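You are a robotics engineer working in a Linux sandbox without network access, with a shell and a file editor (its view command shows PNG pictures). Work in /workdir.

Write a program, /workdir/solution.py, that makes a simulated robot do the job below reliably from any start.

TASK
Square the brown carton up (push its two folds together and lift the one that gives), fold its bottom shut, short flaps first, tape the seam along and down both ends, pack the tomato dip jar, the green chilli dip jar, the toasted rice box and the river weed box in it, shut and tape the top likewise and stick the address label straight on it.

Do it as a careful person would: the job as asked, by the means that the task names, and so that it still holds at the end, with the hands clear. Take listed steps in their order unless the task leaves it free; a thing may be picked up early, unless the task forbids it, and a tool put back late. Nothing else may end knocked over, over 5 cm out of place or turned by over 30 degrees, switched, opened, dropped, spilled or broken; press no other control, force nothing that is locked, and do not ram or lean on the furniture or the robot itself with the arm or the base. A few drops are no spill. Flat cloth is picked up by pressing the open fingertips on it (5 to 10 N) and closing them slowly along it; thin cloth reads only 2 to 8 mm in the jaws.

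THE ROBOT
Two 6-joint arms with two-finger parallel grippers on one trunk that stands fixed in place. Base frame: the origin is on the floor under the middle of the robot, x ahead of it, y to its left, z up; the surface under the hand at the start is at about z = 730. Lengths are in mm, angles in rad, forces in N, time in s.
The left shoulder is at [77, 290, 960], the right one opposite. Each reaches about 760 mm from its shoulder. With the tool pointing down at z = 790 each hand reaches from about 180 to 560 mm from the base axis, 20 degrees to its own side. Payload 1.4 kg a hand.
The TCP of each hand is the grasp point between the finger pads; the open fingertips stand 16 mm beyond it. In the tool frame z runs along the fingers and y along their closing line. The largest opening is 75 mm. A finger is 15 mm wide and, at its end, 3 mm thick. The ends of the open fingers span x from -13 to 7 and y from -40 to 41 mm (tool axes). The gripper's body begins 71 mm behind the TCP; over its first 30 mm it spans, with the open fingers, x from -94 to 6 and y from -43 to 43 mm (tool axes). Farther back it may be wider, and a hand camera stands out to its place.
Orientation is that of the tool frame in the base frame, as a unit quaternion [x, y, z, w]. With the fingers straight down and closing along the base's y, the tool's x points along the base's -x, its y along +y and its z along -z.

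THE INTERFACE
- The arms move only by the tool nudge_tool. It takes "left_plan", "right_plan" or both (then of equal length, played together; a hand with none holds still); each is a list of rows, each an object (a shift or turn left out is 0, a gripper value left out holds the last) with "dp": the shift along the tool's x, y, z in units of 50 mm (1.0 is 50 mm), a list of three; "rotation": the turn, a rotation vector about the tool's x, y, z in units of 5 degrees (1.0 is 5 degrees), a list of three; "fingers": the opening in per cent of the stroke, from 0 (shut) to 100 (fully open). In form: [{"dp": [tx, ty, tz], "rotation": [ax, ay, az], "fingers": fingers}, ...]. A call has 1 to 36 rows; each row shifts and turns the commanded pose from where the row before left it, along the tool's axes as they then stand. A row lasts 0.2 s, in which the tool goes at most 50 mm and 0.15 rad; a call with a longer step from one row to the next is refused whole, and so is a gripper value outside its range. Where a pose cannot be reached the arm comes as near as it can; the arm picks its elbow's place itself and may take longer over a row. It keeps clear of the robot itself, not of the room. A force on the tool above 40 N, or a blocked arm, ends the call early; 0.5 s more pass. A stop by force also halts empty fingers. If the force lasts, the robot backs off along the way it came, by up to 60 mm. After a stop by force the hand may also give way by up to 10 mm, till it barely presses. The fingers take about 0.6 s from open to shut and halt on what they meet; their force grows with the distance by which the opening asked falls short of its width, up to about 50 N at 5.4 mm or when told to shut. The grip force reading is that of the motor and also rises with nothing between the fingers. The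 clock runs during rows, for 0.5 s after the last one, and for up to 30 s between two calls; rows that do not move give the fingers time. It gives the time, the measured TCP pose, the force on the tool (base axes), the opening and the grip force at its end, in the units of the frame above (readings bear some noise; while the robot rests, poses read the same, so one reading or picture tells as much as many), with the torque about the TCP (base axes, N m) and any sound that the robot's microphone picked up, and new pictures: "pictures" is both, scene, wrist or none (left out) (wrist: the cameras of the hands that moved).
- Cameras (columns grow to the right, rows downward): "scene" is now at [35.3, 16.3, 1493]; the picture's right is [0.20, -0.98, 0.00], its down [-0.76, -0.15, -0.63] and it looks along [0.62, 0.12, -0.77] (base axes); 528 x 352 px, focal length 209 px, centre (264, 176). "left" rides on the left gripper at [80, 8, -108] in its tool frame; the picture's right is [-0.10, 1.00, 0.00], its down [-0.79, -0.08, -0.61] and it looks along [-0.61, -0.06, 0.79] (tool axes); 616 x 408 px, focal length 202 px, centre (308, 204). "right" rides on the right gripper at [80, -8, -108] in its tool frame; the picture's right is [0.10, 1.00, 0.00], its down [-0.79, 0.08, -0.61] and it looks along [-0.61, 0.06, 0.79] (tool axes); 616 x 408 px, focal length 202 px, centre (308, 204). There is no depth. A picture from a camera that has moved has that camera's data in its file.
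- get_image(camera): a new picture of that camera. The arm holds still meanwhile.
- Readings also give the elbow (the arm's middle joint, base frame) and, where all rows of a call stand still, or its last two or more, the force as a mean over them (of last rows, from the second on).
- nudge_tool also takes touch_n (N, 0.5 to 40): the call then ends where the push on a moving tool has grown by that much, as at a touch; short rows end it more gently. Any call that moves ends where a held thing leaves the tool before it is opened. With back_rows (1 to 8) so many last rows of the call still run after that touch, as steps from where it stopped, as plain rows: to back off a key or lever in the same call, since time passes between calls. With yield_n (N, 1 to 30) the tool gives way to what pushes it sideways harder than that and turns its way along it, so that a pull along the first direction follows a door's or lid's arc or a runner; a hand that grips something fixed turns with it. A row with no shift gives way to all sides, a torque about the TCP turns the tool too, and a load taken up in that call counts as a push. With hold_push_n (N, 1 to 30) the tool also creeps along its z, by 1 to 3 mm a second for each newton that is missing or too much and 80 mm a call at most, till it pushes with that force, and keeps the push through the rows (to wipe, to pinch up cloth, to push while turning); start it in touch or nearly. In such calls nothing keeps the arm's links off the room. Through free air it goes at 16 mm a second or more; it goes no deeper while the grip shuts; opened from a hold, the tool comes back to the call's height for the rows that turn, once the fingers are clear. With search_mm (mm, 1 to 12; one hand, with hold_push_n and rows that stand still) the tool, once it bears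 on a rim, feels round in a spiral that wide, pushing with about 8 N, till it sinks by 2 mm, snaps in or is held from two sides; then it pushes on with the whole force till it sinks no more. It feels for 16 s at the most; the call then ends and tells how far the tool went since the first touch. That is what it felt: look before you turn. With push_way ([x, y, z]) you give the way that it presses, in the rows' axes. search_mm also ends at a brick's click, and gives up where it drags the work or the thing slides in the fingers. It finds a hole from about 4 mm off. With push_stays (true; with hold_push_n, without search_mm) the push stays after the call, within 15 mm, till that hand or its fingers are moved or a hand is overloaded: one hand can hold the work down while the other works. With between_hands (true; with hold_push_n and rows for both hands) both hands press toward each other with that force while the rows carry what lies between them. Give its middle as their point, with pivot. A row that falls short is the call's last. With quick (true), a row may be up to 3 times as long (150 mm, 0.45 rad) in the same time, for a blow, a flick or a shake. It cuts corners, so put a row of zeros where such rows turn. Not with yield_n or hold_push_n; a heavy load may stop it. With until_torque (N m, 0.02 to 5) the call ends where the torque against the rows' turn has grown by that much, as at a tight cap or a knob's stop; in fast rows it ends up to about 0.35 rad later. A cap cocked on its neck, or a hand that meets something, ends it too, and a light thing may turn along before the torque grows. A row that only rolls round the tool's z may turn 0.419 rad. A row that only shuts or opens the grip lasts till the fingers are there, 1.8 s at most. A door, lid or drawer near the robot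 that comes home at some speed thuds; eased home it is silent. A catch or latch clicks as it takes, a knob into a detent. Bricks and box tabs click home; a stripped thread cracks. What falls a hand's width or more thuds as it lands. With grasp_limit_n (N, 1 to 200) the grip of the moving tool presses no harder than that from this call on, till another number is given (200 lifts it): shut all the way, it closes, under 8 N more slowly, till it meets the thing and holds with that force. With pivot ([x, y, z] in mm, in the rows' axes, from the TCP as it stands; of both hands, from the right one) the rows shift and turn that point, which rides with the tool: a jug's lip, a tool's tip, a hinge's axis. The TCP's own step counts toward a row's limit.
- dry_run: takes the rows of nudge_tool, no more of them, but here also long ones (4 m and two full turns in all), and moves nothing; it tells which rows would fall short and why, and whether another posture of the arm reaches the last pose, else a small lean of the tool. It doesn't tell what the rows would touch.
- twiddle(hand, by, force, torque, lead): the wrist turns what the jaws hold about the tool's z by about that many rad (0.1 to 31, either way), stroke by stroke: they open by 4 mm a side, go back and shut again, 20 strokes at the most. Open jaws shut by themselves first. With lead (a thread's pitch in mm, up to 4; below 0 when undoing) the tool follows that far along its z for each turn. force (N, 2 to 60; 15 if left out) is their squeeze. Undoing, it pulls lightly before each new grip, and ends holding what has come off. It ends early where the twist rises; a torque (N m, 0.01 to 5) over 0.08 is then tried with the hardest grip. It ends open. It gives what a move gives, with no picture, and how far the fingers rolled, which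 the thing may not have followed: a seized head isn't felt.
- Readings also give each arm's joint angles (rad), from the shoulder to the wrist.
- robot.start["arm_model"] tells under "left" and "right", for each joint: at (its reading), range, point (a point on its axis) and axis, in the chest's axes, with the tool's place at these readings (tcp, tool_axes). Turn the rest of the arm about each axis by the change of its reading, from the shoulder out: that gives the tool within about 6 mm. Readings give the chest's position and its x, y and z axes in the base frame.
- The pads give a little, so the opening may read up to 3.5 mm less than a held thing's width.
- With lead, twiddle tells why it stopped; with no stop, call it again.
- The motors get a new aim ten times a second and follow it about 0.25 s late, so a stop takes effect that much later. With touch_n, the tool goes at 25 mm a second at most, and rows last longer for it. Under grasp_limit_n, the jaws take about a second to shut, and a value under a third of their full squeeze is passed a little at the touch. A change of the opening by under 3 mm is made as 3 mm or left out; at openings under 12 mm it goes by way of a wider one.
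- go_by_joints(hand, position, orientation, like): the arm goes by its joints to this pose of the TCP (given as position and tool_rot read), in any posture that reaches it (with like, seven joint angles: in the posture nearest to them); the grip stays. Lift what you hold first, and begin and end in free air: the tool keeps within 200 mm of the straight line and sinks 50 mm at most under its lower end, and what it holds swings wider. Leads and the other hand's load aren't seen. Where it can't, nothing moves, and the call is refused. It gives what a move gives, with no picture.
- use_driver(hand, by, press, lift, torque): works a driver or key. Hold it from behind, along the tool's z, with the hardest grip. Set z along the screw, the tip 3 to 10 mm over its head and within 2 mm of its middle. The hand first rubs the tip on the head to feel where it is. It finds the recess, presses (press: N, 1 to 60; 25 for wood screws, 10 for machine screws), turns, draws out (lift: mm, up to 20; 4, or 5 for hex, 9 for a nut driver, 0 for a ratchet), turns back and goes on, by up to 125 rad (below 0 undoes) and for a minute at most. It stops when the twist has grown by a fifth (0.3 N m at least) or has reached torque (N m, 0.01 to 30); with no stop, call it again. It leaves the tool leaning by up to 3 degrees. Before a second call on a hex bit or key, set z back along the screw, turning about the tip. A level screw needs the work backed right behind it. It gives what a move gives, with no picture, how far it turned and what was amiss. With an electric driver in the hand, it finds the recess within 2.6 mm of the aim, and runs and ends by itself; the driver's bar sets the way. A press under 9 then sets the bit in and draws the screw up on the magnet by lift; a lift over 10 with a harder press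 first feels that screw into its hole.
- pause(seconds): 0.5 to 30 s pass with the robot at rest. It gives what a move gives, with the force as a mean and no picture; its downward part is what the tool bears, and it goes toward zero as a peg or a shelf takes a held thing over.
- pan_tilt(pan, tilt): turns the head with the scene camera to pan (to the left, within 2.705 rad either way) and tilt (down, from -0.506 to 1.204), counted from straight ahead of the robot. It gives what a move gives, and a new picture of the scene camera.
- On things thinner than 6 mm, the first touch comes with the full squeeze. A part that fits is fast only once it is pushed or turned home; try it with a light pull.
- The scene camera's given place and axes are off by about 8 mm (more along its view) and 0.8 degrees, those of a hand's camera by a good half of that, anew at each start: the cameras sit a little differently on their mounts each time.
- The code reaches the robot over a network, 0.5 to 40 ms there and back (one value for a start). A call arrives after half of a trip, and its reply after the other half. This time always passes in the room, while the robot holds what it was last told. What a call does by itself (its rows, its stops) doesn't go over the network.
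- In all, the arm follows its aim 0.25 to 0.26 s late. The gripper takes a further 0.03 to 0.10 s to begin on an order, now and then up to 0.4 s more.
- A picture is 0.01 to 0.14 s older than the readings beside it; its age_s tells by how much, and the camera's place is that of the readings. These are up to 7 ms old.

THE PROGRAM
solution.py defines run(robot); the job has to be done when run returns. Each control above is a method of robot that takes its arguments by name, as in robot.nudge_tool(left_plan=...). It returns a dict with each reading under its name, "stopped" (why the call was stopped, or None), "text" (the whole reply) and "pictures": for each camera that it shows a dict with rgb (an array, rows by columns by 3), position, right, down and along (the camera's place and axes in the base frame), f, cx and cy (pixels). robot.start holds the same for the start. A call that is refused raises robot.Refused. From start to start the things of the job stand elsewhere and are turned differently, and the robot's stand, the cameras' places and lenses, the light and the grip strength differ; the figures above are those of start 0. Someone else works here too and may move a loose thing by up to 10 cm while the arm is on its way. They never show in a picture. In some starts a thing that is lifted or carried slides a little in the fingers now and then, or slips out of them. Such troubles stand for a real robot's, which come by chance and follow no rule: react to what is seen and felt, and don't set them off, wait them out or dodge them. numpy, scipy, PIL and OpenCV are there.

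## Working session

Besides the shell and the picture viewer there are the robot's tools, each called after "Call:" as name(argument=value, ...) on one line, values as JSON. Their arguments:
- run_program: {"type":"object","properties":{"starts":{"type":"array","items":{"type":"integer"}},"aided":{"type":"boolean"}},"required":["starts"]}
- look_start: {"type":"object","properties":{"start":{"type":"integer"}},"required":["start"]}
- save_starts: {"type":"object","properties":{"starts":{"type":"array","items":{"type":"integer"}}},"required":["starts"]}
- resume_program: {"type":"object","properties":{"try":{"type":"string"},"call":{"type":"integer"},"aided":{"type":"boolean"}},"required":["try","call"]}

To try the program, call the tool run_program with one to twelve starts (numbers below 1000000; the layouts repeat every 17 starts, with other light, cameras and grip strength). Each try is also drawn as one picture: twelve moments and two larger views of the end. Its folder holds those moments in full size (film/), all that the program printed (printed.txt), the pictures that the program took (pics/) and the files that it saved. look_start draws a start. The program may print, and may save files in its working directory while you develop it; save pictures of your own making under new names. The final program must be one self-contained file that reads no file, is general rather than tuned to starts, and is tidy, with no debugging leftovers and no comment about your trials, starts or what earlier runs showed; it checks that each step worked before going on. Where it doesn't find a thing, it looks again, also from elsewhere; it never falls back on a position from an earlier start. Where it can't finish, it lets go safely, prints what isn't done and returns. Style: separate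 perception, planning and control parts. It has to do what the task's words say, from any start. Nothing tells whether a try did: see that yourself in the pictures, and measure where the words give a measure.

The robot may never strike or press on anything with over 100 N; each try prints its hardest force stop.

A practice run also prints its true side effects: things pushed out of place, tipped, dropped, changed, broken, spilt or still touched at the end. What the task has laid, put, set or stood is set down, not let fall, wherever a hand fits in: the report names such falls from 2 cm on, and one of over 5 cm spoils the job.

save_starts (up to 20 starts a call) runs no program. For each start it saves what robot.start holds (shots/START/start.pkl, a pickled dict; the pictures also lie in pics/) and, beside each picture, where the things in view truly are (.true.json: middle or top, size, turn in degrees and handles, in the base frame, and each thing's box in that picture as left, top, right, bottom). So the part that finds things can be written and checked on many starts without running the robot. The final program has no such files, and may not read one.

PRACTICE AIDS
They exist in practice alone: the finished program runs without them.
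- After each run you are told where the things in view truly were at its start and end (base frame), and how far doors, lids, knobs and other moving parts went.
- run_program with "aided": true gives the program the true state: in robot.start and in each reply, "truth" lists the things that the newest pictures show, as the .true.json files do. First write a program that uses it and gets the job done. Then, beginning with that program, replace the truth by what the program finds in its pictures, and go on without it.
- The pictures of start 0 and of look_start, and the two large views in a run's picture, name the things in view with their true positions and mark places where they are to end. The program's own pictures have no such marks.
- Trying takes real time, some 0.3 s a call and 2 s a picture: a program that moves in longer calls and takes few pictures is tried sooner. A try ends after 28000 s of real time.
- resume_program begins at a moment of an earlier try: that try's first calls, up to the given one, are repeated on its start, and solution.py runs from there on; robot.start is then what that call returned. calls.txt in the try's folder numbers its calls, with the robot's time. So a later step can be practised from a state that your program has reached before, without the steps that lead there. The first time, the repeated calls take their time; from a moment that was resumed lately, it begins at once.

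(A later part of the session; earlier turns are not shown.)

View /workdir/pics/a.png

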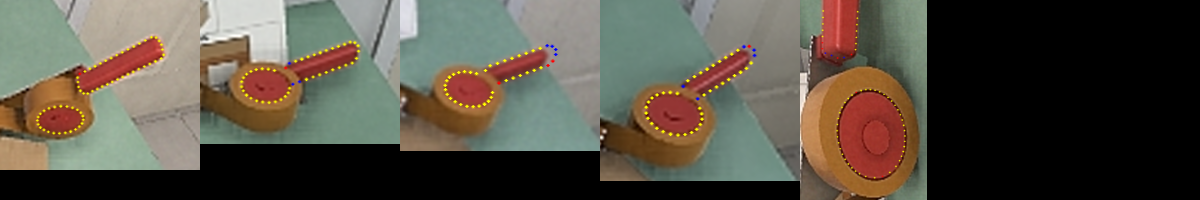

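```bash
cd /workdir && wc -l src/*.py devh.py x.py && cat /tmp/fz/a.txt | tail -30 && cat src/50_hands.py
```

```text
   656 src/10_geometry.py
   349 src/20_perception.py
   148 src/25_finding.py
   229 src/30_planning.py
   488 src/35_plans.py
   100 src/36_closing.py
   149 src/37_taping.py
    56 src/38_packing.py
    33 src/39_label.py
   262 src/40_control.py
   139 src/45_eyes.py
   172 src/50_hands.py
   331 src/60_job.py
   150 src/62_closing.py
   115 src/63_taping.py
    40 src/64_packing.py
    71 src/65_label.py
    72 src/70_run.py
   191 devh.py
    48 x.py
  3799 total
3 L3 50s OK MOVED tape gun [-71.5  31.2   0. ]
4 L4 52s OK
5 L5 44s OK
6 L6 34s OK MOVED tape gun [-9.6 98.5  0. ]
7 L7 42s OK
8 L8 37s OK
9 L9 36s OK MOVED carton [ 24.6 -81.8   0. ]
10 L10 39s OK MOVED carton [-77.6 -25.    0. ] !! fold2 ('no way was found to turn a long flap down') fold_flaps:3061 fold_short_flaps:3069 take_flap:3157 approach:2627 plan:3154 wrapped:3638 flap_turn:1920 choose:135
11 L11 64s OK MOVED green chilli dip jar [49.4 23.8  0 !! chilli ('no way was found to take the green chilli dip jar') pack:3326 fetch:2822 approach:2627 plan:2816
12 L12 40s OK
13 L13 41s OK
14 L14 42s OK MOVED river weed box [ 41.6 -23.9   0. ]
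15 L15 44s OK
16 L16 47s OK MOVED river weed box [73.9 15.3  0. ]
17 L2 9s FAIL MOVED carton [-30.2  45.2   0. ] !! fold1 ('no way was found to turn a long flap down') fold_flaps:3061 fold_short_flaps:3069 take_flap:3157 approach:2627 plan:3154 wrapped:3638 flap_turn:1920 choose:135
18 L3 45s OK
19 L6 48s OK
20 L8 49s OK MOVED river weed box [  7.2 -82.    0. ]
21 L10 44s OK
22 L11 55s OK MOVED tomato dip jar [41.7 17.3  0. ]
23 L12 38s OK
24 L13 36s OK MOVED carton [ 14.8 -43.8   0. ]
25 L14 38s OK
26 L15 46s OK
27 L16 56s OK MOVED tape gun [-39.8  69.4   0. ]
28 L7 36s OK


class Hands:
    """The moves that all steps are made of."""

    def __init__(self, rig):
        self.rig, self.left, self.right = rig, rig.left, rig.right
        self.world, self.origins, self.lost = World(), {}, []
        self.eyes, self.plan = Eyes(rig, self.world), LabellingPlanner(self.world, rig.left, rig.right)

    def move(self, arm, way, **options):
        self.rig.move(**{arm.name: way}, **options)

    def move_all(self, ways, **options):
        self.rig.move(**{arm.name: way for arm, way in ways.items()}, **options)

    def bear(self, legs, **options):
        self.rig.bear(**{arm.name: leg for arm, leg in legs.items()}, **options)

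    def go(self, arm, to, opening=None, **room):
        """Take a hand through free air to a pose or a posture."""
        q = to if isinstance(to, np.ndarray) else arm.model.inverse(to)[0]
        widest = arm.opening if opening is None else max(opening, arm.opening)
        if np.abs(q - arm.q_goal).max() < 0.01 and opening is None:
            return
        space = self.plan.space(arm, widest, **room)
        if arm.held is None:
            space.held = np.vstack([hand_balls(part * widest)[:FINGER_BALLS] for part in (0, 0.5)])
        laden = arm.holds is not None and arm.holds[0].name in self.origins
        way = laden and space.first_free(self.plan.carrying_ways(arm, q))
        way = [Go(posture, opening) for posture in way or space.route(arm.q_goal, q)]
        if opening is not None and opening < widest - 3:
            first = way[0].to
            way.insert(0, Go(arm.q_goal + (first - arm.q_goal) * 50 / max(50, arm.goal.gap(arm.model.forward(first))[0])))
        self.move(arm, way, speed=100 if laden else 230, spin=0.7)
        if arm.adrift or np.abs(arm.q_goal - arm.q + arm.trim).max() > 0.02 or arm.trim.any():
            self.rig.anchor(arm)
        if opening == 0:
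            self.check_empty(arm)

    def check_empty(self, arm):
        """Make sure that fingers which were told to shut have caught nothing."""
        before = np.inf
        while 1.5 < arm.width < before - 1:
            before = arm.width
            self.rig.move(**{arm.name: Go()}, rest=2)
        if arm.width > 1.5:
            self.rig.grip(arm, arm.width + 20)
            raise Trouble(f"the {arm.name} fingers shut on something")

    def park(self, *arms):
        for arm in arms:
            self.go(arm, Planner.PARKS[arm.name])

    def locate(self, thing, *arms, **options):
        """A thing as it is now. If it is not seen, the hands make way and then look for it themselves."""
        seen = self.eyes.find(thing, *arms, **options)
        idle = [arm for arm in (self.right, self.left) if not arm.busy]
        if not seen and idle:
            self.park(*idle)
            seen = self.eyes.find(thing, **options)
        for arm in idle * (not seen):
            for q in self.plan.lookouts(arm, thing.pose.p, 2, (220, 380), 30):
                self.go(arm, q)
                seen = seen or self.eyes.find(thing, arm, **options)
            self.park(arm)
            if seen:
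                break
        if not seen:
            raise Trouble(f"the {thing.name} was not found")
        return seen

    def approach(self, name, plan, **options):
        """Bring hands to their places before a thing, anew if it is then seen elsewhere.

        The plan takes the thing and gives what was chosen, and a function that gives for
        the thing a waypoint for each hand. Returns the thing and what was chosen."""
        for _ in range(4):
            thing = self.world[name]
            chosen, hover = plan(thing)
            legs = hover(thing)
            self.park(*[arm for arm in (self.left, self.right) if arm is not next(iter(legs)) and not arm.busy])
            for arm, leg in legs.items():
                self.go(arm, leg.to, leg.opening)
            goals = [arm.q_goal for arm in legs]
            seen = self.locate(thing, *legs, **options)
            length, angle = thing.pose.gap(seen.pose)
            if length < 14 and angle < 0.14:
                for (arm, leg), q in zip(hover(seen).items(), goals):
                    if arm.q_goal is not q:
                        self.go(arm, leg.to, leg.opening)
                self.move_all(hover(seen), speed=80)
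                self.rig.settle(*legs)
                return seen, chosen
        raise Trouble(f"the {name} does not stay in its place")

    def drag(self, start, goal, touches, force):
        """Press fingertips on a thing that they hover over, and lead its frame from a start to a goal."""
        def legs(frame, height, pushes):
            return {arm.name: Go(touch.pose(frame, height * Z), push=pushes[arm], at=touch.tip) for arm, touch in touches.items()}
        weight = {arm: -force * Z for arm in touches}
        self.rig.move(**legs(start, 0, {arm: 0 * Z for arm in touches}), speed=50)
        self.rig.bear(**legs(start, 0, weight))
        count = 1 + int(max(norm(goal(touch.point) - start(touch.point)) for touch in touches.values()) / 30)
        frames = [slide(start, goal, part) for part in np.linspace(0, 1, count + 1)]
        friction = dict.fromkeys(touches, 0.4 * force)
        for before, after in zip(frames, frames[1:]):
            ways = {arm: unit(after(touch.point) - before(touch.point) + 1e-6 * X) for arm, touch in touches.items()}
            self.rig.move(**legs(after, 0, {arm: weight[arm] + friction[arm] * ways[arm] for arm in touches}), speed=80)
            for arm, touch in touches.items():
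                friction[arm] = np.clip(friction[arm] + 0.7 * arm.error(touch.tip) @ ways[arm], 0, force)
        self.rig.bear(**{arm.name: Go(arm.pose, push=0 * Z, at=touch.tip) for arm, touch in touches.items()})
        self.move_all({arm: arm.goal.moved(30 * Z) for arm in touches})

    def grasp(self, thing, hold):
        """Close in on a thing that the hand hovers before, and grip it."""
        arm, pose = hold.arm, thing.pose * hold.pose
        self.move(arm, pose.backed(20), speed=110)
        self.rig.settle(arm, within=1.5, tries=1)
        self.move(arm, pose, speed=60)
        self.rig.grip(arm, 0, grasp_limit_n=thing.SQUEEZE)

    def pick(self, thing, hold):
        arm = hold.arm
        self.grasp(thing, hold)
        if abs(arm.width - thing.GIRTH) > 8:
            self.release(hold)
            raise Trouble(f"the grip missed the {thing.name}")
        arm.take(thing, Hold(arm, hold.pose, min(hold.opening, 64), hold.way_in))
        self.origins[thing.name] = self.world.things.pop(thing.name).pose
        self.move(arm, arm.pose.moved(30 * Z), speed=80)

    def set_down(self, arm, goal, height=30):
        """Carry what a hand holds to a pose and let it go there."""
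        thing, hold = arm.holds
        pose = goal * hold.settled(0.5)
        self.go(arm, pose.moved(height * Z))
        self.rig.settle(arm, within=1.5)
        self.move(arm, pose.moved(-3 * Z), speed=50)
        arm.unload()
        self.move(arm, pose)
        self.release(hold)
        return self.world.put(thing.at(goal))

    def lift_off(self, arm, touch):
        """Ease a pressing fingertip and raise it."""
        self.bear({arm: Go(arm.pose, push=0 * Z, at=touch.tip)})
        self.move(arm, arm.goal.moved(30 * Z))

    def release(self, hold):
        arm = hold.arm
        self.rig.grip(arm, hold.opening)
        arm.holds = arm.held = None
        arm.unload()
        self.move(arm, arm.goal.backed(hold.way_in), speed=110)

    def let_go(self, arm):
        """Open a hand wherever it is. A thing that it has lost is taken to lie under it, till it is seen."""
        thing, hold = arm.holds
        self.rig.grip(arm, 24)
        arm.holds = arm.held = None
        arm.unload()
        if thing.name in self.origins:
            under = arm.pose * hold.pose.inverse()
            self.lost.append(self.world.put(thing.at(on_table(*under.p[:2], heading(under.R[:, 0])))))

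    def grip_card(self, hold):
        self.rig.grip(hold.arm, 0, grasp_limit_n=Carton.SQUEEZE)
        if not 1.0 < hold.arm.width < 6:
            self.release(hold)
            raise Trouble("the grip missed the flap")
        hold.arm.holds = (self.world["carton"], hold)
```

```bash
cd /workdir && cat src/60_job.py src/70_run.py src/64_packing.py
```

```text
# ======================================================================
# The job
# ======================================================================

class Job(Hands):
    """The steps of the job. Each can be begun anew after trouble."""
    ATTEMPTS = 5

    def __init__(self, rig):
        super().__init__(rig)
        self.place = self.pitches = self.gun_home = self.slope = None
        self.attempt = 0

    @property
    def carton(self):
        return self.world["carton"]

    def survey(self):
        """Find everything, and calibrate the arms and the cameras on it."""
        self.world.put(Thing("surroundings", [block((100, 900), (-900, 900), (0, 90)),
                                              block((690, 900), (-900, 900), (0, 400))]))
        self.park(self.left, self.right)
        first, views = self.eyes.find_table(), []
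        if "carton" not in self.world.things:
            self.seek(Carton())
        for arm in (self.right, self.left):
            postures = self.plan.lookouts(arm, Planner.flat_frame(self.carton.pose).p, 11, (250, 400), 50)
            while postures:
                q = postures.pop(int(np.argmin([np.abs(q - arm.q_goal).max() for q in postures])))
                try:
                    self.go(arm, q, 0)
                except Trouble:
                    continue
                views.append(self.rig.look(arm.name))
            self.park(arm)
        if not self.eyes.calibrate(first, views):
            raise Trouble("the cameras could not be calibrated")
        view = self.rig.look("scene")
        self.world.set_table(Table(view))
        for kind in (Gun(), Label(), *GOODS):
            if kind.name not in self.world.things:
                self.seek(kind)
            elif not self.eyes.fit([view], self.world[kind.name], leeway(2, 2), 8):
                self.locate(self.world[kind.name])
        self.place = self.plan.work_place()

    def seek(self, kind):
        """Look all over the table, with both hands' cameras, for a thing that has not been seen yet."""
        for arm, side in ((self.left, 1), (self.right, -1)):
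            for q in self.plan.lookouts(arm, self.world.table.pose((-100, 200 * side, 0)), 3, (280, 420), 50):
                self.go(arm, q)
                if self.eyes.discover(self.rig.look(arm.name), kind):
                    return self.park(arm)
            self.park(arm)
        raise Trouble(f"the {kind.name} was not found")

    # ---------------------------------------------------------------- making room

    def clear(self, rooms, better_not=()):
        """Take the goods out of some rooms, if possible to places outside further ones too. Tells whether all are out."""
        self.eyes.refresh()
        for _ in range(10):
            inside = [good for good in self.world.goods() if good.gap(rooms) < 0]
            if not (any(self.carry(good, self.plan.move_away, rooms, better_not) for good in inside)
                    or any(self.get_at(good, rooms) for good in inside)):
                return not inside
        return False

    def clear_work_place(self, place):
        rooms = self.plan.work_room(place)
        if not (self.clear(rooms) or self.clear(rooms[:1], rooms)):
            raise Trouble("the work place could not be cleared")

    def get_at(self, good, rooms):
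        """Make it easier to take a good: take a neighbour away, or pull it nearer. Tells whether there was a way."""
        def plan(packet):
            arm, touch, _ = chosen = best_of(self.plan.pulls(packet), f"reach the {packet.name}")
            return chosen, lambda packet: {arm: Go(touch.pose(packet.pose, 30 * Z), 0)}

        around = [*rooms, Solid(good.pose, (190, 190, 400), True)]
        for other in sorted(self.world.goods(), key=lambda other: norm(other.pose.p - good.pose.p))[1:]:
            if other.gap(around[-1:]) < 0 and self.carry(other, self.plan.move_away, around):
                return True
        if isinstance(good, Jar) or not self.plan.pulls(good):
            return False
        packet, (arm, touch, goal) = self.approach(good.name, plan)
        self.drag(packet.pose, goal, {arm: touch}, 3.5)
        return bool(self.locate(packet.at(goal), arm))

    def fetch(self, good, choice, *details):
        """Pick a good up with the hold that a choice gives for it. Returns its hand and its goal, or None if there is no choice."""
        def plan(now):
            chosen = first if now is good else choice(now, *details)
            if not chosen:
                raise Trouble(f"no way was found to take the {good.name}")
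            return chosen, lambda now: {chosen[0].arm: Go(chosen[0].hover(now.pose), chosen[0].opening)}

        first = choice(good, *details)
        if not first:
            return None
        seen, (hold, goal) = self.approach(good.name, plan)
        self.pick(seen, hold)
        return hold.arm, goal

    def carry(self, good, choice, *details):
        """Put a good elsewhere on the table. Tells whether the choice gave a way to do so."""
        fetched = self.fetch(good, choice, *details)
        return fetched and self.locate(self.set_down(*fetched), fetched[0])

    def make_room(self):
        """Drag the flat carton to where both hands can square it, with the goods out of their way."""
        def here():
            return Planner.flat_frame(self.carton.pose)

        def squaring_room(frame):
            return [solid.placed(frame) for solid in self.plan.squaring_room()]

        work_room, far_room = self.plan.work_room(self.place), self.plan.far_room(self.place)
        self.locate(self.carton)
        for _ in range(3):
            if self.plan.fold_pitches(here()):
                far = any(good.gap(far_room) < 0 for good in self.world.goods())
                return far and self.clear(far_room + squaring_room(here()), work_room)
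            goal, haste = self.plan.squaring_place()
            if not self.clear(Planner.swept_room(here(), goal, haste) + squaring_room(goal), work_room):
                raise Trouble("no room could be made for squaring the carton")
            for _ in range(6):
                if self.plan.fold_pitches(here()) or np.all(np.less(here().gap(goal), (4, 0.03))):
                    break
                self.drag_carton(goal, haste)
        raise Trouble("the flat carton could not be brought to a place where it can be squared")

    def drag_carton(self, goal, haste):
        def plan(carton):
            start = Planner.flat_frame(carton.pose)
            length, angle = start.gap(goal)
            end = slide(start, goal, np.minimum(1, min(0.65 / (angle + 1e-3), 1 / haste if length > 40 else 1)), haste)
            touches = self.plan.carton_drag(start, end)
            return (touches, end), lambda carton: {
                arm: Go(touch.pose(Planner.flat_frame(carton.pose), 30 * Z), 0) for arm, touch in touches.items()}
        carton, (touches, end) = self.approach("carton", plan)
        self.drag(Planner.flat_frame(carton.pose), end, touches, 4.0)
        self.locate(carton.at(end * Planner.flat_frame(carton.pose).inverse() * carton.pose), self.left, self.right)

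    # ---------------------------------------------------------------- squaring and standing

    def square_up(self):
        if self.carton.shear < 15:
            self.make_room()
            self.open_up()
        if self.carton.shear < 80:
            self.overbend()

    def take_folds(self, fold, height):
        """Bring a fingertip of each hand against its fold; a function of the shear tells where the right one is."""
        def folds(carton):
            return Folds(Planner.flat_frame(carton.pose), (self.left, self.right), self.pitches, height)

        def plan(carton):
            self.pitches = self.plan.fold_pitches(Planner.flat_frame(carton.pose)) or self.pitches
            return None, lambda carton: folds(carton).legs((-192, 18), fold(carton.shear) + (13, 22))

        carton, _ = self.approach("carton", plan, spread=Carton.LOOSE if self.carton.shear > 8 else leeway(10, 6))
        hands, place = folds(carton), fold(carton.shear)
        self.move_all(hands.legs((-192, -1), place + (13, 0), -1.5 * Z, -1.5 * Z), speed=30)
        (_, low), (_, high) = hands.tips()
        self.move_all(hands.legs((-179, low), (place[0], high), 1.5 * (X - Z), -1.5 * (X + Z)), speed=30)
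        return hands

    def open_up(self):
        """Push the flat carton's folds together and lift the right one."""
        def push(rise, force):
            """Have the right fold where it is when its wall has risen by that angle."""
            place = fold + Carton.WIDTH * vec(cos(rise) - 1, sin(rise) - sin(Carton.FLAT))
            way = unit(vec(foot[0] - place[0], 0, (foot[1] - place[1]) * np.interp(rise, (50, 80), (1, 0))))
            self.bear(hands.legs(foot, place, -force * way[0] * X - Z, force * way), speed=80)

        def gave():
            return fold[0] - foot[0] - norm(np.subtract(*hands.tips())) > 6

        hands = self.take_folds(lambda shear: vec(179, 5), (None, 11.0, 8.5)[self.attempt % 3])
        foot, fold = hands.tips()
        push(Carton.FLAT, 3.5)
        push(7, 10)
        for rise, force in ((8, 13), (14, 13), (22, 12), (30, 10), (36, 9), (43, 8)):
            push(rise, force if gave() else 14 + self.attempt)
        if not gave():
            for rise, force in ((30, 4), (15, 3), (3, 1)):
                push(rise, force)
            raise Trouble("the fold did not give")
        for rise, force in ((55, 7), (70, 5), (85, 3.5), (65, 1.5), (45, 0), (30, 0)):
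            push(rise, force)
        self.move_all(hands.legs((-205, 25), (165, 105), 0 * Z, 0 * Z), speed=80)
        self.see_shear(35, 20, 50, Carton.FLAT)
        if self.carton.shear < 15:
            raise Trouble("the carton fell flat again")

    def overbend(self):
        """Bend the walls of the half open carton beyond square, so that they spring back to it.

        The left hand holds the carton till they stand upright; from there the right one presses it on the table."""
        hands = self.take_folds(Folds.hook, Folds.HOOK)
        foot = hands.tips()[0]
        for shear in np.linspace(self.carton.shear, 88, 4)[1:]:
            self.bear(hands.legs(foot, Folds.hook(shear), 3.5 * X - Z, -3.5 * X - 1.5 * Z), speed=80)
        self.bear(hands.legs(foot, Folds.hook(92), -Z, -2.5 * X - 8 * Z), speed=80)
        self.world.put(self.carton.folded(shear=92))
        self.move(self.left, [hands.leg(-1, place, 0 * Z) for place in Planner.FOLD_WAYS[-1][-2:]])
        self.park(self.left)
        for shear in (105, 120, 133):
            self.bear({self.right: hands.leg(1, Folds.hook(shear), -X - 7 * Z)}, speed=80)
        self.rig.call("pause", seconds=4)
        self.bear({self.right: hands.leg(1, Folds.hook(125) + (0, 3), 0 * Z)}, speed=80)
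        self.move(self.right, [hands.leg(1, Folds.hook(shear) + (0, 140 - shear)) for shear in (115, 90)], speed=60)
        self.see_shear(90, 70, 50)
        if self.carton.shear < 80:
            raise Trouble("the carton did not stay square")

    def see_shear(self, *shears):
        """Take the hands away and see how far the carton stays open, the likeliest shear being named first."""
        self.world.put(self.carton.folded(shear=shears[0]))
        self.park(self.left, self.right)
        self.eyes.find_carton_among([self.carton.folded(shear=shear) for shear in shears])
        self.locate(self.carton, self.left, spread=Carton.LOOSE)

    def set_up(self, end):
        """Stand the carton at the work place with an end up."""
        for _ in range(6):
            upward = self.carton.pose.R[2, 1] * Carton.ENDS[end]
            if upward > 0.7:
                self.clear_work_place(self.place)
                return self.bring_to_place(end, self.place, (14, 0.1))
            if upward < -0.7:
                self.tip_over()
            else:
                self.clear(self.plan.work_room(self.place)[:1], self.plan.work_room(self.place))
                if self.plan.upend(self.carton, end, self.place):
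                    self.upend(end)
                else:
                    self.slide_carton(0 * X, self.plan.upending_place(end, self.place))
        raise Trouble(f"the carton does not stand with its {end} up")

    def upend(self, end):
        """Take the lying carton by its upper long flap and stand it with that end up."""
        def entry(carton, wall, hold, bend):
            return Pose((carton.flap(wall, end) * hold.pose).p, (carton.flap(wall, end, bend) * hold.pose).R)

        def plan(carton):
            chosen = self.plan.upend(carton, end, self.place)
            if not chosen:
                raise Trouble("no way was found to stand the carton up")
            wall, hold, bend, _ = chosen
            return chosen, lambda carton: {hold.arm: Go(entry(carton, wall, hold, bend).backed(hold.way_in), hold.opening)}

        carton, (wall, hold, bend, goal) = self.approach("carton", plan, spread=Carton.LOOSE)
        arm = hold.arm
        self.move(arm, entry(carton, wall, hold, bend), speed=80)
        self.move(arm, Go((carton.flap(wall, end, bend) * hold.pose).moved(8 * Z), 30), speed=60)
        self.grip_card(hold)
        self.move(arm, [carton.at(Planner.upending(carton, end, goal, part)).flap(wall, end, bend * max(0, 1 - 3 * part))
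                        * hold.pose for part in np.linspace(0.1, 0.9, 9)], speed=120)
        self.stand(carton.at(goal).folded({(wall, end): 0}), wall, end, hold)

    def tip_over(self):
        """Lay the upturned carton on its far wall."""
        self.lead_pinched(Planner.PINCH_AT, self.plan.tipping, hanging=(2, 3, 4))

    def slide_carton(self, at, goal):
        self.lead_pinched(at, lambda carton: carton.pose.towards(goal, np.linspace(0, 1, 3)))

    def lead_pinched(self, at, way, hanging=()):
        """Lead the carton between a fingertip of each hand through the poses that a way gives for it."""
        def legs(frame, gap=0, force=0, lift=0):
            ways = {arm: -np.sign(touch.point[0]) * frame.R[:, 0] for arm, touch in touches.items()}
            return {arm: Go(touch.pose(frame, -gap * ways[arm]), 0, force * ways[arm] + lift * Z, touch.tip)
                    for arm, touch in touches.items()}

        def plan(carton):
            touches.update(self.plan.pinch(at, way(carton)))
            return None, lambda carton: legs(carton.pose, 30)

        touches, force = {}, Planner.PINCH
        carton, _ = self.approach("carton", plan, spread=Carton.LOOSE)
        frames = way(carton)
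        self.move_all(legs(carton.pose), speed=50)
        self.bear(legs(carton.pose, 0, force))
        for i in range(1, len(frames.p)):
            self.move_all(legs(frames[i], 0, force, Carton.WEIGHT / 2 * (i in hanging)), speed=40, rest=3 * (i in hanging))
        self.bear(legs(frames[-1]))
        self.move_all(legs(frames[-1], 35), speed=80)
        self.locate(self.world.put(carton.at(frames[-1].moved(3 * Z * bool(hanging)))), spread=Carton.LOOSE)

    def stand(self, carton, wall, end, hold):
        """Lower the carton, held by a flap, to where it is to stand, and let it go."""
        self.world.put(carton)
        self.move(hold.arm, carton.flap(wall, end) * hold.pose, speed=50)
        self.move(hold.arm, hold.arm.goal.moved(max(0, -hold.arm.lag[2] - 2) * Z), speed=80)
        self.rig.settle(hold.arm, within=3.5, tries=2)
        self.release(Hold(hold.arm, hold.pose, 30, 60))
        self.locate(carton, hold.arm, spread=Carton.LOOSE)

    def bring_to_place(self, end, place, slack):
        """Take the standing carton to a place, unless it is there but for some slack (mm and rad)."""
        goal = self.carton.standing(place, end)
        for leniency in (1, 1.2, 1.5, 2):
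            if np.all(np.less(self.carton.pose.gap(goal), leniency * vec(*slack))):
                return
            self.clear_work_place(place)
            if self.world.packed or min(self.carton.flaps[wall, end] for wall in Carton.long_walls(end)) > 20:
                self.slide_carton(20 * Carton.ENDS[end] * Y, goal)
            else:
                self.carry_by_flap(end, goal)
        raise Trouble("the carton could not be brought to the work place")

    def keep_in_place(self, end, place=None, turn=0.2):
        """Bring the carton back if it has strayed far, or at all after trouble."""
        self.bring_to_place(end, place or self.place, (14, min(turn, 0.1)) if self.attempt else (28, turn))

    def carry_by_flap(self, end, goal):
        def plan(carton):
            wall, hold = chosen = self.plan.shift(end, goal)
            return chosen, lambda carton: {hold.arm: Go(hold.hover(carton.flap(wall, end)), hold.opening)}

        carton, (wall, hold) = self.approach("carton", plan, spread=Carton.LOOSE)
        self.move(hold.arm, carton.flap(wall, end) * hold.pose, speed=80)
        self.grip_card(hold)
        self.move(hold.arm, [(carton.at(carton.pose.towards(goal, part)).flap(wall, end) * hold.pose).moved(22 * Z)
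                             for part in np.linspace(0, 1, 4)], speed=100)
        self.stand(carton.at(goal), wall, end, hold)

    # ---------------------------------------------------------------- the whole

    def steps(self):
        """What is to be done, in its order: the words for it, a method, and what that takes."""
        return [("find the things", self.survey),
                ("square the carton up", self.square_up),
                ("stand it bottom up", self.set_up, "bottom"),
                ("fold its bottom", self.fold_flaps, "bottom"),
                ("tape its bottom", self.tape, "bottom"),
                ("turn it over", self.set_up, "top"),
                *[(f"pack the {good.name}", self.pack, good.name) for good in GOODS],
                ("fold its top", self.fold_flaps, "top"),
                ("tape its top", self.tape, "top"),
                ("lay the label on it", self.stick_label),
                ("press the label on", self.smooth_label)]

    def persist(self, words, method, *details):
        """Do a step, if need be in several attempts. Tells whether it is done."""
        for self.attempt in range(self.ATTEMPTS):
            try:
                method(*details)
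                return True
            except Exception as trouble:
                print(f"Trouble with the step '{words}': {trouble}")
                self.recover()
        return False

    def recover(self):
        """Stop pushing, get both hands free and out of the way, and look at the table anew."""
        for remedy in (self.ease, self.free_hands, self.free_hands, self.look_anew):
            try:
                remedy()
            except Exception as trouble:
                print(f"Trouble in getting clear: {trouble}")

    def ease(self):
        self.move_all({arm: Go(arm.q, push=0 * Z) for arm in (self.left, self.right)}, speed=80)

    def free_hands(self):
        """Put back what the hands have taken up, but for a label that is still to be laid, and park them."""
        arms = (self.right, self.left)
        for arm in arms:
            if arm.holds and (arm.lost_hold or arm.holds[0].name in self.world.things):
                self.let_go(arm)
        for arm in arms:
            self.move(arm, self.plan.retreat(arm), speed=70)
        for arm in sorted(arms, key=lambda arm: arm.holds is not None):
            if arm.holds and arm.holds[0].name in self.origins:
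                self.set_down(arm, self.origins[arm.holds[0].name])
            self.park(arm)

    def look_anew(self):
        if self.place is not None:
            self.eyes.refresh()
            if not self.eyes.find_carton_among(self.carton.variants()):
                self.locate(self.carton, spread=Carton.LOOSE)
        while self.lost:
            self.locate(self.world[self.lost.pop().name])

    def do(self):
        """Do the job. Returns the words for the steps that are not done."""
        steps = self.steps()
        while steps and self.persist(*steps[0]):
            steps.pop(0)
        ending = [("put the tape gun back", self.return_gun), ("take the hands away", self.free_hands)]
        return [step[0] for step in steps] + [step[0] for step in ending if not self.persist(*step)]


def run(robot):
    undone = Job(Rig(robot)).do()
    print("Not done: " + "; ".join(undone) + "." if undone else "The carton is packed, taped and labelled.")

    # ---------------------------------------------------------------- packing

    def pack(self, name):
        """Put a good into the carton, by way of a place nearer to the right hand if it cannot take it where it is."""
        self.keep_in_place("top")
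        for _ in range(6):
            good = self.world[name]
            if self.carton.contains(good):
                return self.world.pack(good)
            fetched = self.fetch(good, self.plan.packing)
            if fetched:
                self.put_in(*fetched)
            elif not (self.carry(good, self.plan.staging) or self.get_at(good, self.plan.work_room(self.place))):
                break
        raise Trouble(f"the {name} is not in the carton")

    def put_in(self, arm, goal):
        """Lower the good that a hand holds to its goal on the carton's floor, and look at it there."""
        good, hold = arm.holds
        self.go(arm, self.plan.way_in(good, goal)[0] * hold.pose)
        self.rig.settle(arm)
        self.eyes.check_grip(arm)
        floor = self.locate(self.carton, arm, spread=Carton.LOOSE).floor()
        way = [pose * hold.pose for pose in self.plan.way_in(good, goal)]
        self.move(arm, way[0])
        for pose in way[1:-1]:
            if arm.lag[2] < -14:
                raise Trouble(f"something is in the way of the {good.name}")
            self.rig.settle(arm, within=2, tries=1)
            self.move(arm, pose, speed=70)
        self.move(arm, way[-1].moved(4 * Z), speed=30)
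        arm.unload()
        self.move(arm, Go())
        if arm.lost_hold:
            raise Trouble(f"the {good.name} slipped out of the fingers")
        self.rig.grip(arm, good.GIRTH + 10)
        arm.holds = arm.held = None
        self.move(arm, [way[-1].moved(30 * Z), *way[2::-1]], speed=110)
        self.eyes.find(self.world.put(good.at(floor * Pose(goal.p * (1, 1, 0), rz(heading(goal.R[:, 0]))))), arm)
```

```bash
cd /workdir && cat src/25_finding.py src/45_eyes.py
```

```text
# ======================================================================
# Perception: finding the table and the things on it
# ======================================================================

class Table:
    """The green table and what bounds it. Its x points to the wall, its y to the left."""

    def __init__(self, view):
        x, y = np.meshgrid(np.arange(0, 1250, 4.0), np.arange(-1000, 700, 4.0), indexing="ij")
        points = np.stack([x, y, 0 * x + TABLE], -1)
        pixels = view.project(points)[0]
        green, white = (view.sample(view.likeness(paint), pixels, 0) > 0.5 for paint in ("table", "white"))
        green = cv2.morphologyEx(green.astype(np.uint8), cv2.MORPH_OPEN, np.ones((3, 3)))
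        labels = cv2.connectedComponents(cv2.dilate(green, np.ones((7, 7))))[1] * green
        if not green.any():
            raise Trouble("the table is not in sight")
        top = np.uint8(labels == np.argmax(np.bincount(labels[labels > 0])))
        self.pose, self.half = self.outline(points[top > cv2.erode(top, np.ones((3, 3)))])
        if not (200 < self.half[0] and self.half[1] < 600):
            raise Trouble("the table is not wholly in sight")
        self.leaflet = self.find_leaflet(self.pose.local(points), white)

    @staticmethod
    def outline(rim):
        """The pose and the half size of that rectangle round some points which the most of them lie on."""
        yaws = np.arange(-90, 90, 0.5)
        local = (rim @ rz(yaws))[..., :2]
        low, high = np.percentile(local, (0.5, 99.5), axis=1, keepdims=True)
        hugging = np.exp(-(np.minimum(local - low, high - local).min(-1) / 10) ** 2).sum(1)
        i = np.argmax(hugging * (np.diff(high - low)[:, 0, 0] > 0))
        return on_table(*rz(yaws[i])[:2, :2] @ (low + high)[i, 0] / 2, yaws[i]), (high - low)[i, 0] / 2

    def find_leaflet(self, local, white):
        """The pose of the foot of the instruction sheet that leans at the back, and its width."""
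        white = white & (np.abs(local[..., :2]) < self.half - 10).all(-1)
        labels = cv2.connectedComponents(cv2.morphologyEx(white.astype(np.uint8), cv2.MORPH_CLOSE, np.ones((3, 3))))[1]
        blobs = [local[labels == k] for k in range(1, labels.max() + 1)]
        sheet = max(blobs, key=lambda blob: np.ptp(blob[:, 1]), default=np.zeros((1, 3)))
        if np.ptp(sheet[:, 1]) < 250:
            return self.pose * Pose((self.half[0] - 200, 0, 0)), 2 * self.half[1]
        columns = sheet[:, 1] // 12
        front = np.percentile([sheet[columns == column, 0].min() for column in np.unique(columns)], 20)
        foot = sheet[np.abs(sheet[:, 0] - front - 15) < 20, 1]
        return self.pose * Pose((front, (foot.min() + foot.max()) / 2, 0)), np.ptp(foot)

    def inset(self, points):
        """How far points lie within the table's edges."""
        return (self.half - np.abs(self.pose.local(points)[..., :2])).min(-1)

    def in_use(self, point):
        """Whether a point lies over the table and not behind the leaflet's foot."""
        local, span = self.leaflet[0].local(point), self.leaflet[1]
        return self.inset(point) > -15 and (local[0] < 30 or abs(local[1]) > span / 2)

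    def solids(self):
        """The wall, the leaflet, and room for whatever stands on the table to the left."""
        (depth, width), (foot, span) = self.half, self.leaflet
        return [Solid(self.pose * Pose((depth + 100, 0, 300)), (200, 2400, 800)),
                Solid(foot * Pose(vec(0, 0, 0), ry(26)) * Pose((30, 0, 150)), (64, span + 10, 304)),
                Solid(self.pose * Pose((0, width + 335, 0)), (2 * depth, 600, 80)),
                Solid(self.pose * Pose((130, width + 580, 0)), (2 * depth - 200, 600, 440))]


def silhouette(view, bodies):
    mask = np.zeros(view.rgb.shape[:2], np.uint8)
    for body in bodies:
        hull = cv2.convexHull(np.int32(np.clip(16 * (view.project(body)[0] - 0.5), -1e6, 1e6)))
        cv2.fillConvexPoly(mask, hull, 1, shift=4)
    return mask > 0


def patches(view, paint, gap):
    """The convex outlines of a paint's patches; parts that are under gap pixels apart count as one."""
    painted = cv2.morphologyEx(np.uint8(view.likeness(paint) > 0.5), cv2.MORPH_OPEN, np.ones((2, 2)), anchor=(0, 0))
    labels = cv2.connectedComponents(cv2.dilate(painted, np.ones((gap, gap))))[1]
    return [cv2.convexHull(cv2.findNonZero(np.uint8(labels[window] == k) & painted[window])
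                           + (window[1].start, window[0].start))
            for k, window in enumerate(find_objects(labels), 1)]


def search(view, thing, allowed):
    """Seek a thing anywhere on the table, resting as it did. Returns the best fit, or None."""
    bodies = thing.bodies()
    anchor = (np.vstack(bodies) if isinstance(thing, Carton) else bodies[0]).mean(0)
    area = cv2.contourArea(cv2.convexHull(np.float32(np.vstack(bodies)[:, :2])))
    labels, places, guesses = np.zeros(view.rgb.shape[:2], np.int32), [], []
    for outline in patches(view, thing.paints[0], 1 + int(thing.PRINT * view.f / (view.pose.p[2] - anchor[2] + 60))):
        moments = cv2.moments(outline)
        if moments["m00"] > 10:
            place = view.at_height(vec(moments["m10"], moments["m01"]) / moments["m00"] + 0.5, anchor[2])
            if 0.12 < moments["m00"] * (norm(place - view.pose.p) / view.f) ** 2 / area < 8 and allowed(place):
                places.append(place)
                cv2.fillConvexPoly(labels, outline, len(places))
    sizes, shown = np.bincount(labels.ravel()), view.likeness(*thing.paints) > 0.5 if thing.fallen else labels > 0
    for place in places:
        for turn in thing.turns:
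            mask = silhouette(view, [(body - anchor) @ rz(turn).T + place for body in bodies])
            touched = np.unique(labels[mask])
            overlap = (mask & shown).sum() / (mask.sum() + sizes[touched[touched > 0]].sum() + 1)
            guesses.append((overlap, thing.pose.turned(rz(turn), anchor).moved(place - anchor)))
    guesses.sort(key=lambda guess: -guess[0])
    fits = [Fit([view], thing.at(pose), leeway(15, 12), 30 if area > 2e4 else 14)
            for overlap, pose in guesses[:4] if overlap > max(0.15, 0.7 * guesses[0][0])]
    fits = [fit for fit in fits if fit.quality > 0.45 and fit.count > 7 and allowed(fit.thing.pose.p)]
    return max(fits, key=lambda fit: fit.quality, default=None)


def right_way_round(view, carton):
    """The flat carton, turned so that the slits between its flaps lie where they are seen."""
    def darkness(guess):
        x, y = np.meshgrid(np.arange(33, 58, 2.0), [-110, -95, -80, -65, 65, 80, 95, 110])
        points = guess.pose(np.stack([x, y, 0 * x + 10 - Carton.HALF[2]], -1))
        level = view.sample(view.colours()[..., 0], view.project(points)[0])
        return np.nanmedian(1 - level.min(1) / level.max(1))
    other = carton.at(carton.pose.turned(rz(180), carton.pose((Carton.WIDTH / 2, 0, 0))))
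    return max((carton, other), key=darkness)


class World:
    """What is known of the room: the table, the things by their names, and the goods on the carton's floor."""
    TOP = Thing("table", [block((100, 1600), (-1200, 1200), (-200, 0))])

    def __init__(self):
        self.table, self.things, self.packed = None, {"table": self.TOP}, []

    def __getitem__(self, name):
        return self.things[name]

    def put(self, thing):
        self.things[thing.name] = thing
        return thing

    def pack(self, good):
        del self.things[good.name]
        self.packed.append(good.at(self["carton"].floor().inverse() * good.pose))

    def set_table(self, table):
        self.table = table
        self.put(Thing("surroundings", table.solids()).at(Pose()))

    def solids(self, *without):
        return [solid for name, thing in self.things.items() if name not in without for solid in thing.solids()]

    def goods(self):
        """The goods that are still on the table."""
        return [self.things[good.name] for good in GOODS if good.name in self.things]


class Eyes:
    """Takes pictures and keeps the world up to date with them."""
    HEAD = ((-0.25, 0.95), (0.3, 0.85), (-0.8, 1.0))

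    def __init__(self, rig, world):
        self.rig, self.world = rig, world

    def screened(self, views, name):
        for view in views:
            view.screens = self.world.solids("table", "surroundings", "label feeder", name)
        return views

    def allowed(self, name):
        """A test for places at which a thing of that name may be."""
        others = self.world.solids("table", "surroundings", "carton", name)
        return lambda point: self.world.table.in_use(point) and (
            name == "address label" or distance(others, vec(*point[:2], TABLE + 20)) > 0)

    def search(self, view, thing):
        fit = search(self.screened([view], thing.name)[0], thing, self.allowed(thing.name))
        return fit and fit.thing

    def fit(self, views, thing, spread=leeway(10, 6), reach=20):
        """The thing near where it is thought to be, or None."""
        fit = Fit(self.screened(views, thing.name), thing, spread, reach)
        return fit if fit.quality > 0.6 and fit.count > 10 else None

    def find(self, thing, *arms, spread=leeway(10, 6)):
        """A thing as some hands' cameras and the scene camera show it now, or None."""
        views = [self.rig.look(arm.name) for arm in arms]
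        fit = self.fit(views, thing, spread) if views and not isinstance(thing, Carton) else None
        if fit is None or fit.count < 25:
            views.append(self.rig.look("scene"))
            fit = self.fit(views, thing, spread)
        if fit is None and isinstance(thing, Carton):
            fit = self.fit(views, thing, leeway(30, 6), 50)
            fit = fit and self.fit(views, fit.thing, spread)
        for view in views[::-1] * (fit is None):
            guess = self.search(view, thing)
            fit = guess and self.fit(views, guess, spread)
            if fit:
                break
        if fit and isinstance(thing, Carton) and (better := misjudged_flaps(views, fit.thing)):
            fit = self.fit(views, fit.thing.folded(better), spread) or fit
        return fit and self.world.put(fit.thing)

    def refresh(self):
        """Note which of the loose things that the scene camera sees have been moved."""
        view = self.rig.look("scene")
        for name in ("tape gun", *[good.name for good in GOODS]):
            if name in self.world.things and not self.fit([view], self.world[name], leeway(3, 3), 8):
                self.world.put(self.search(view, self.world[name]) or self.world[name])

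    def find_among(self, guesses, views, spread=leeway(10, 8)):
        """A thing in that one of some states, the likeliest first, which some views bear out best. Or None."""
        found = []
        for rank, guess in enumerate(guesses):
            fits = [self.fit(views, start, spread) for start in (guess, *[self.search(view, guess) for view in views]) if start]
            found += [(fit.quality - 0.02 * rank, fit.thing) for fit in fits if fit]
        return self.world.put(best_of(found, "see it")[0]) if found else None

    def find_carton_among(self, guesses):
        return self.find_among(guesses, [self.rig.look("scene")], Carton.LOOSE)

    def check_grip(self, arm):
        """See how a thing has slid in the fingers. Tells whether it was seen there."""
        thing, hold = arm.holds
        if arm.lost_hold:
            raise Trouble(f"the {thing.name} slipped out of the fingers")
        arm.held = None
        views = [self.rig.look(arm.name), self.rig.look("scene")]
        expected = Gripped(thing, hold.pose, arm.pose)
        fit = self.fit(views, expected, thing.SLIP, 14) or self.fit(views[:1], expected, thing.SLIP, 14)
        arm.take(thing.at((fit.thing if fit else expected).pose), hold)
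        return fit is not None

    def taped_share(self, camera, end, side):
        """The part of an end's seam (side 0), or of its tail on the right (-1) or the left (1) wall, that shows tape.

        Tape is less blue than the card beside it, in any light."""
        view = self.rig.look(camera)
        fit = self.fit([view], self.world["carton"], leeway(4, 2), 10)
        seam = (fit.thing if fit else self.world["carton"]).seam(end)
        x, y, z = grid([side * Carton.HALF[0]], (-12, 12), range(-12, -37, -8)) if side else grid(range(-90, 91, 10), (-12, 12), [0])
        track, beside = seam(np.column_stack([x, y, z])), seam(np.column_stack([x, 4 * y, z]))
        seen, warmth = view.sees(track) & view.sees(beside), -np.diff(view.chroma())[..., 0]
        if seen.mean() < 0.5:
            raise Trouble("the tape could not be seen")
        track, beside = (view.sample(warmth, view.project(points[seen])[0]) for points in (track, beside))
        return np.mean(track - np.median(beside) > 0.17)

    def find_table(self):
        """Find the table and what can be seen on it. Returns the picture."""
        for pan, tilt in self.HEAD:
            self.rig.call("pan_tilt", pan=pan, tilt=tilt)
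            view = self.rig.look("scene")
            try:
                self.world.set_table(Table(view))
            except Trouble:
                continue
            for kind in (Carton(), Gun(), Label(), *GOODS):
                self.discover(view, kind)
            return view
        raise Trouble("the table was not found")

    def discover(self, view, kind):
        thing = self.search(view, kind)
        if isinstance(thing, Carton):
            thing = right_way_round(view, thing)
            thing.turns = range(-45, 46, 9)
        if isinstance(thing, Label):
            thing = thing.at(thing.pose * Pose(R=rz(180 * (thing.pose.R[:, 1] @ self.world.table.pose.R[:, 0] < 0))))
            self.world.put(thing.feeder())
        return thing and self.world.put(thing)

    def calibrate(self, first, views):
        """Calibrate with the things that stayed put from a first scene picture to now. False if the carton did not."""
        last, things = self.rig.look("scene"), []
        for name in ("carton", "tape gun", "address label", *[good.name for good in GOODS]):
            fits = [name in self.world.things and self.fit([view], self.world[name]) for view in (first, last)]
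            if all(fits) and np.all(np.less(fits[0].thing.pose.gap(fits[1].thing.pose), (4, 0.1))):
                things.append(self.world[name])
            elif name == "carton":
                return False
        views, before = [first, *views], first.pose
        first.screens = []
        if len(self.rig.calibration.fit(views, things[:1], 18)) < 0.6 * len(views):
            return False
        for thing in things[1:]:
            thing.pose = Pose(first.at_height(first.project(thing.pose.p, before)[0], thing.pose.p[2]), thing.pose.R)
        for doubt in (5, 2):
            self.rig.calibration.fit(views, things, doubt)
        if "address label" in self.world.things:
            self.world.put(self.world["address label"].feeder())
        for arm in self.rig.arms.values():
            arm.q_goal = arm.model.true_joints(arm.q_command)
        return True
```

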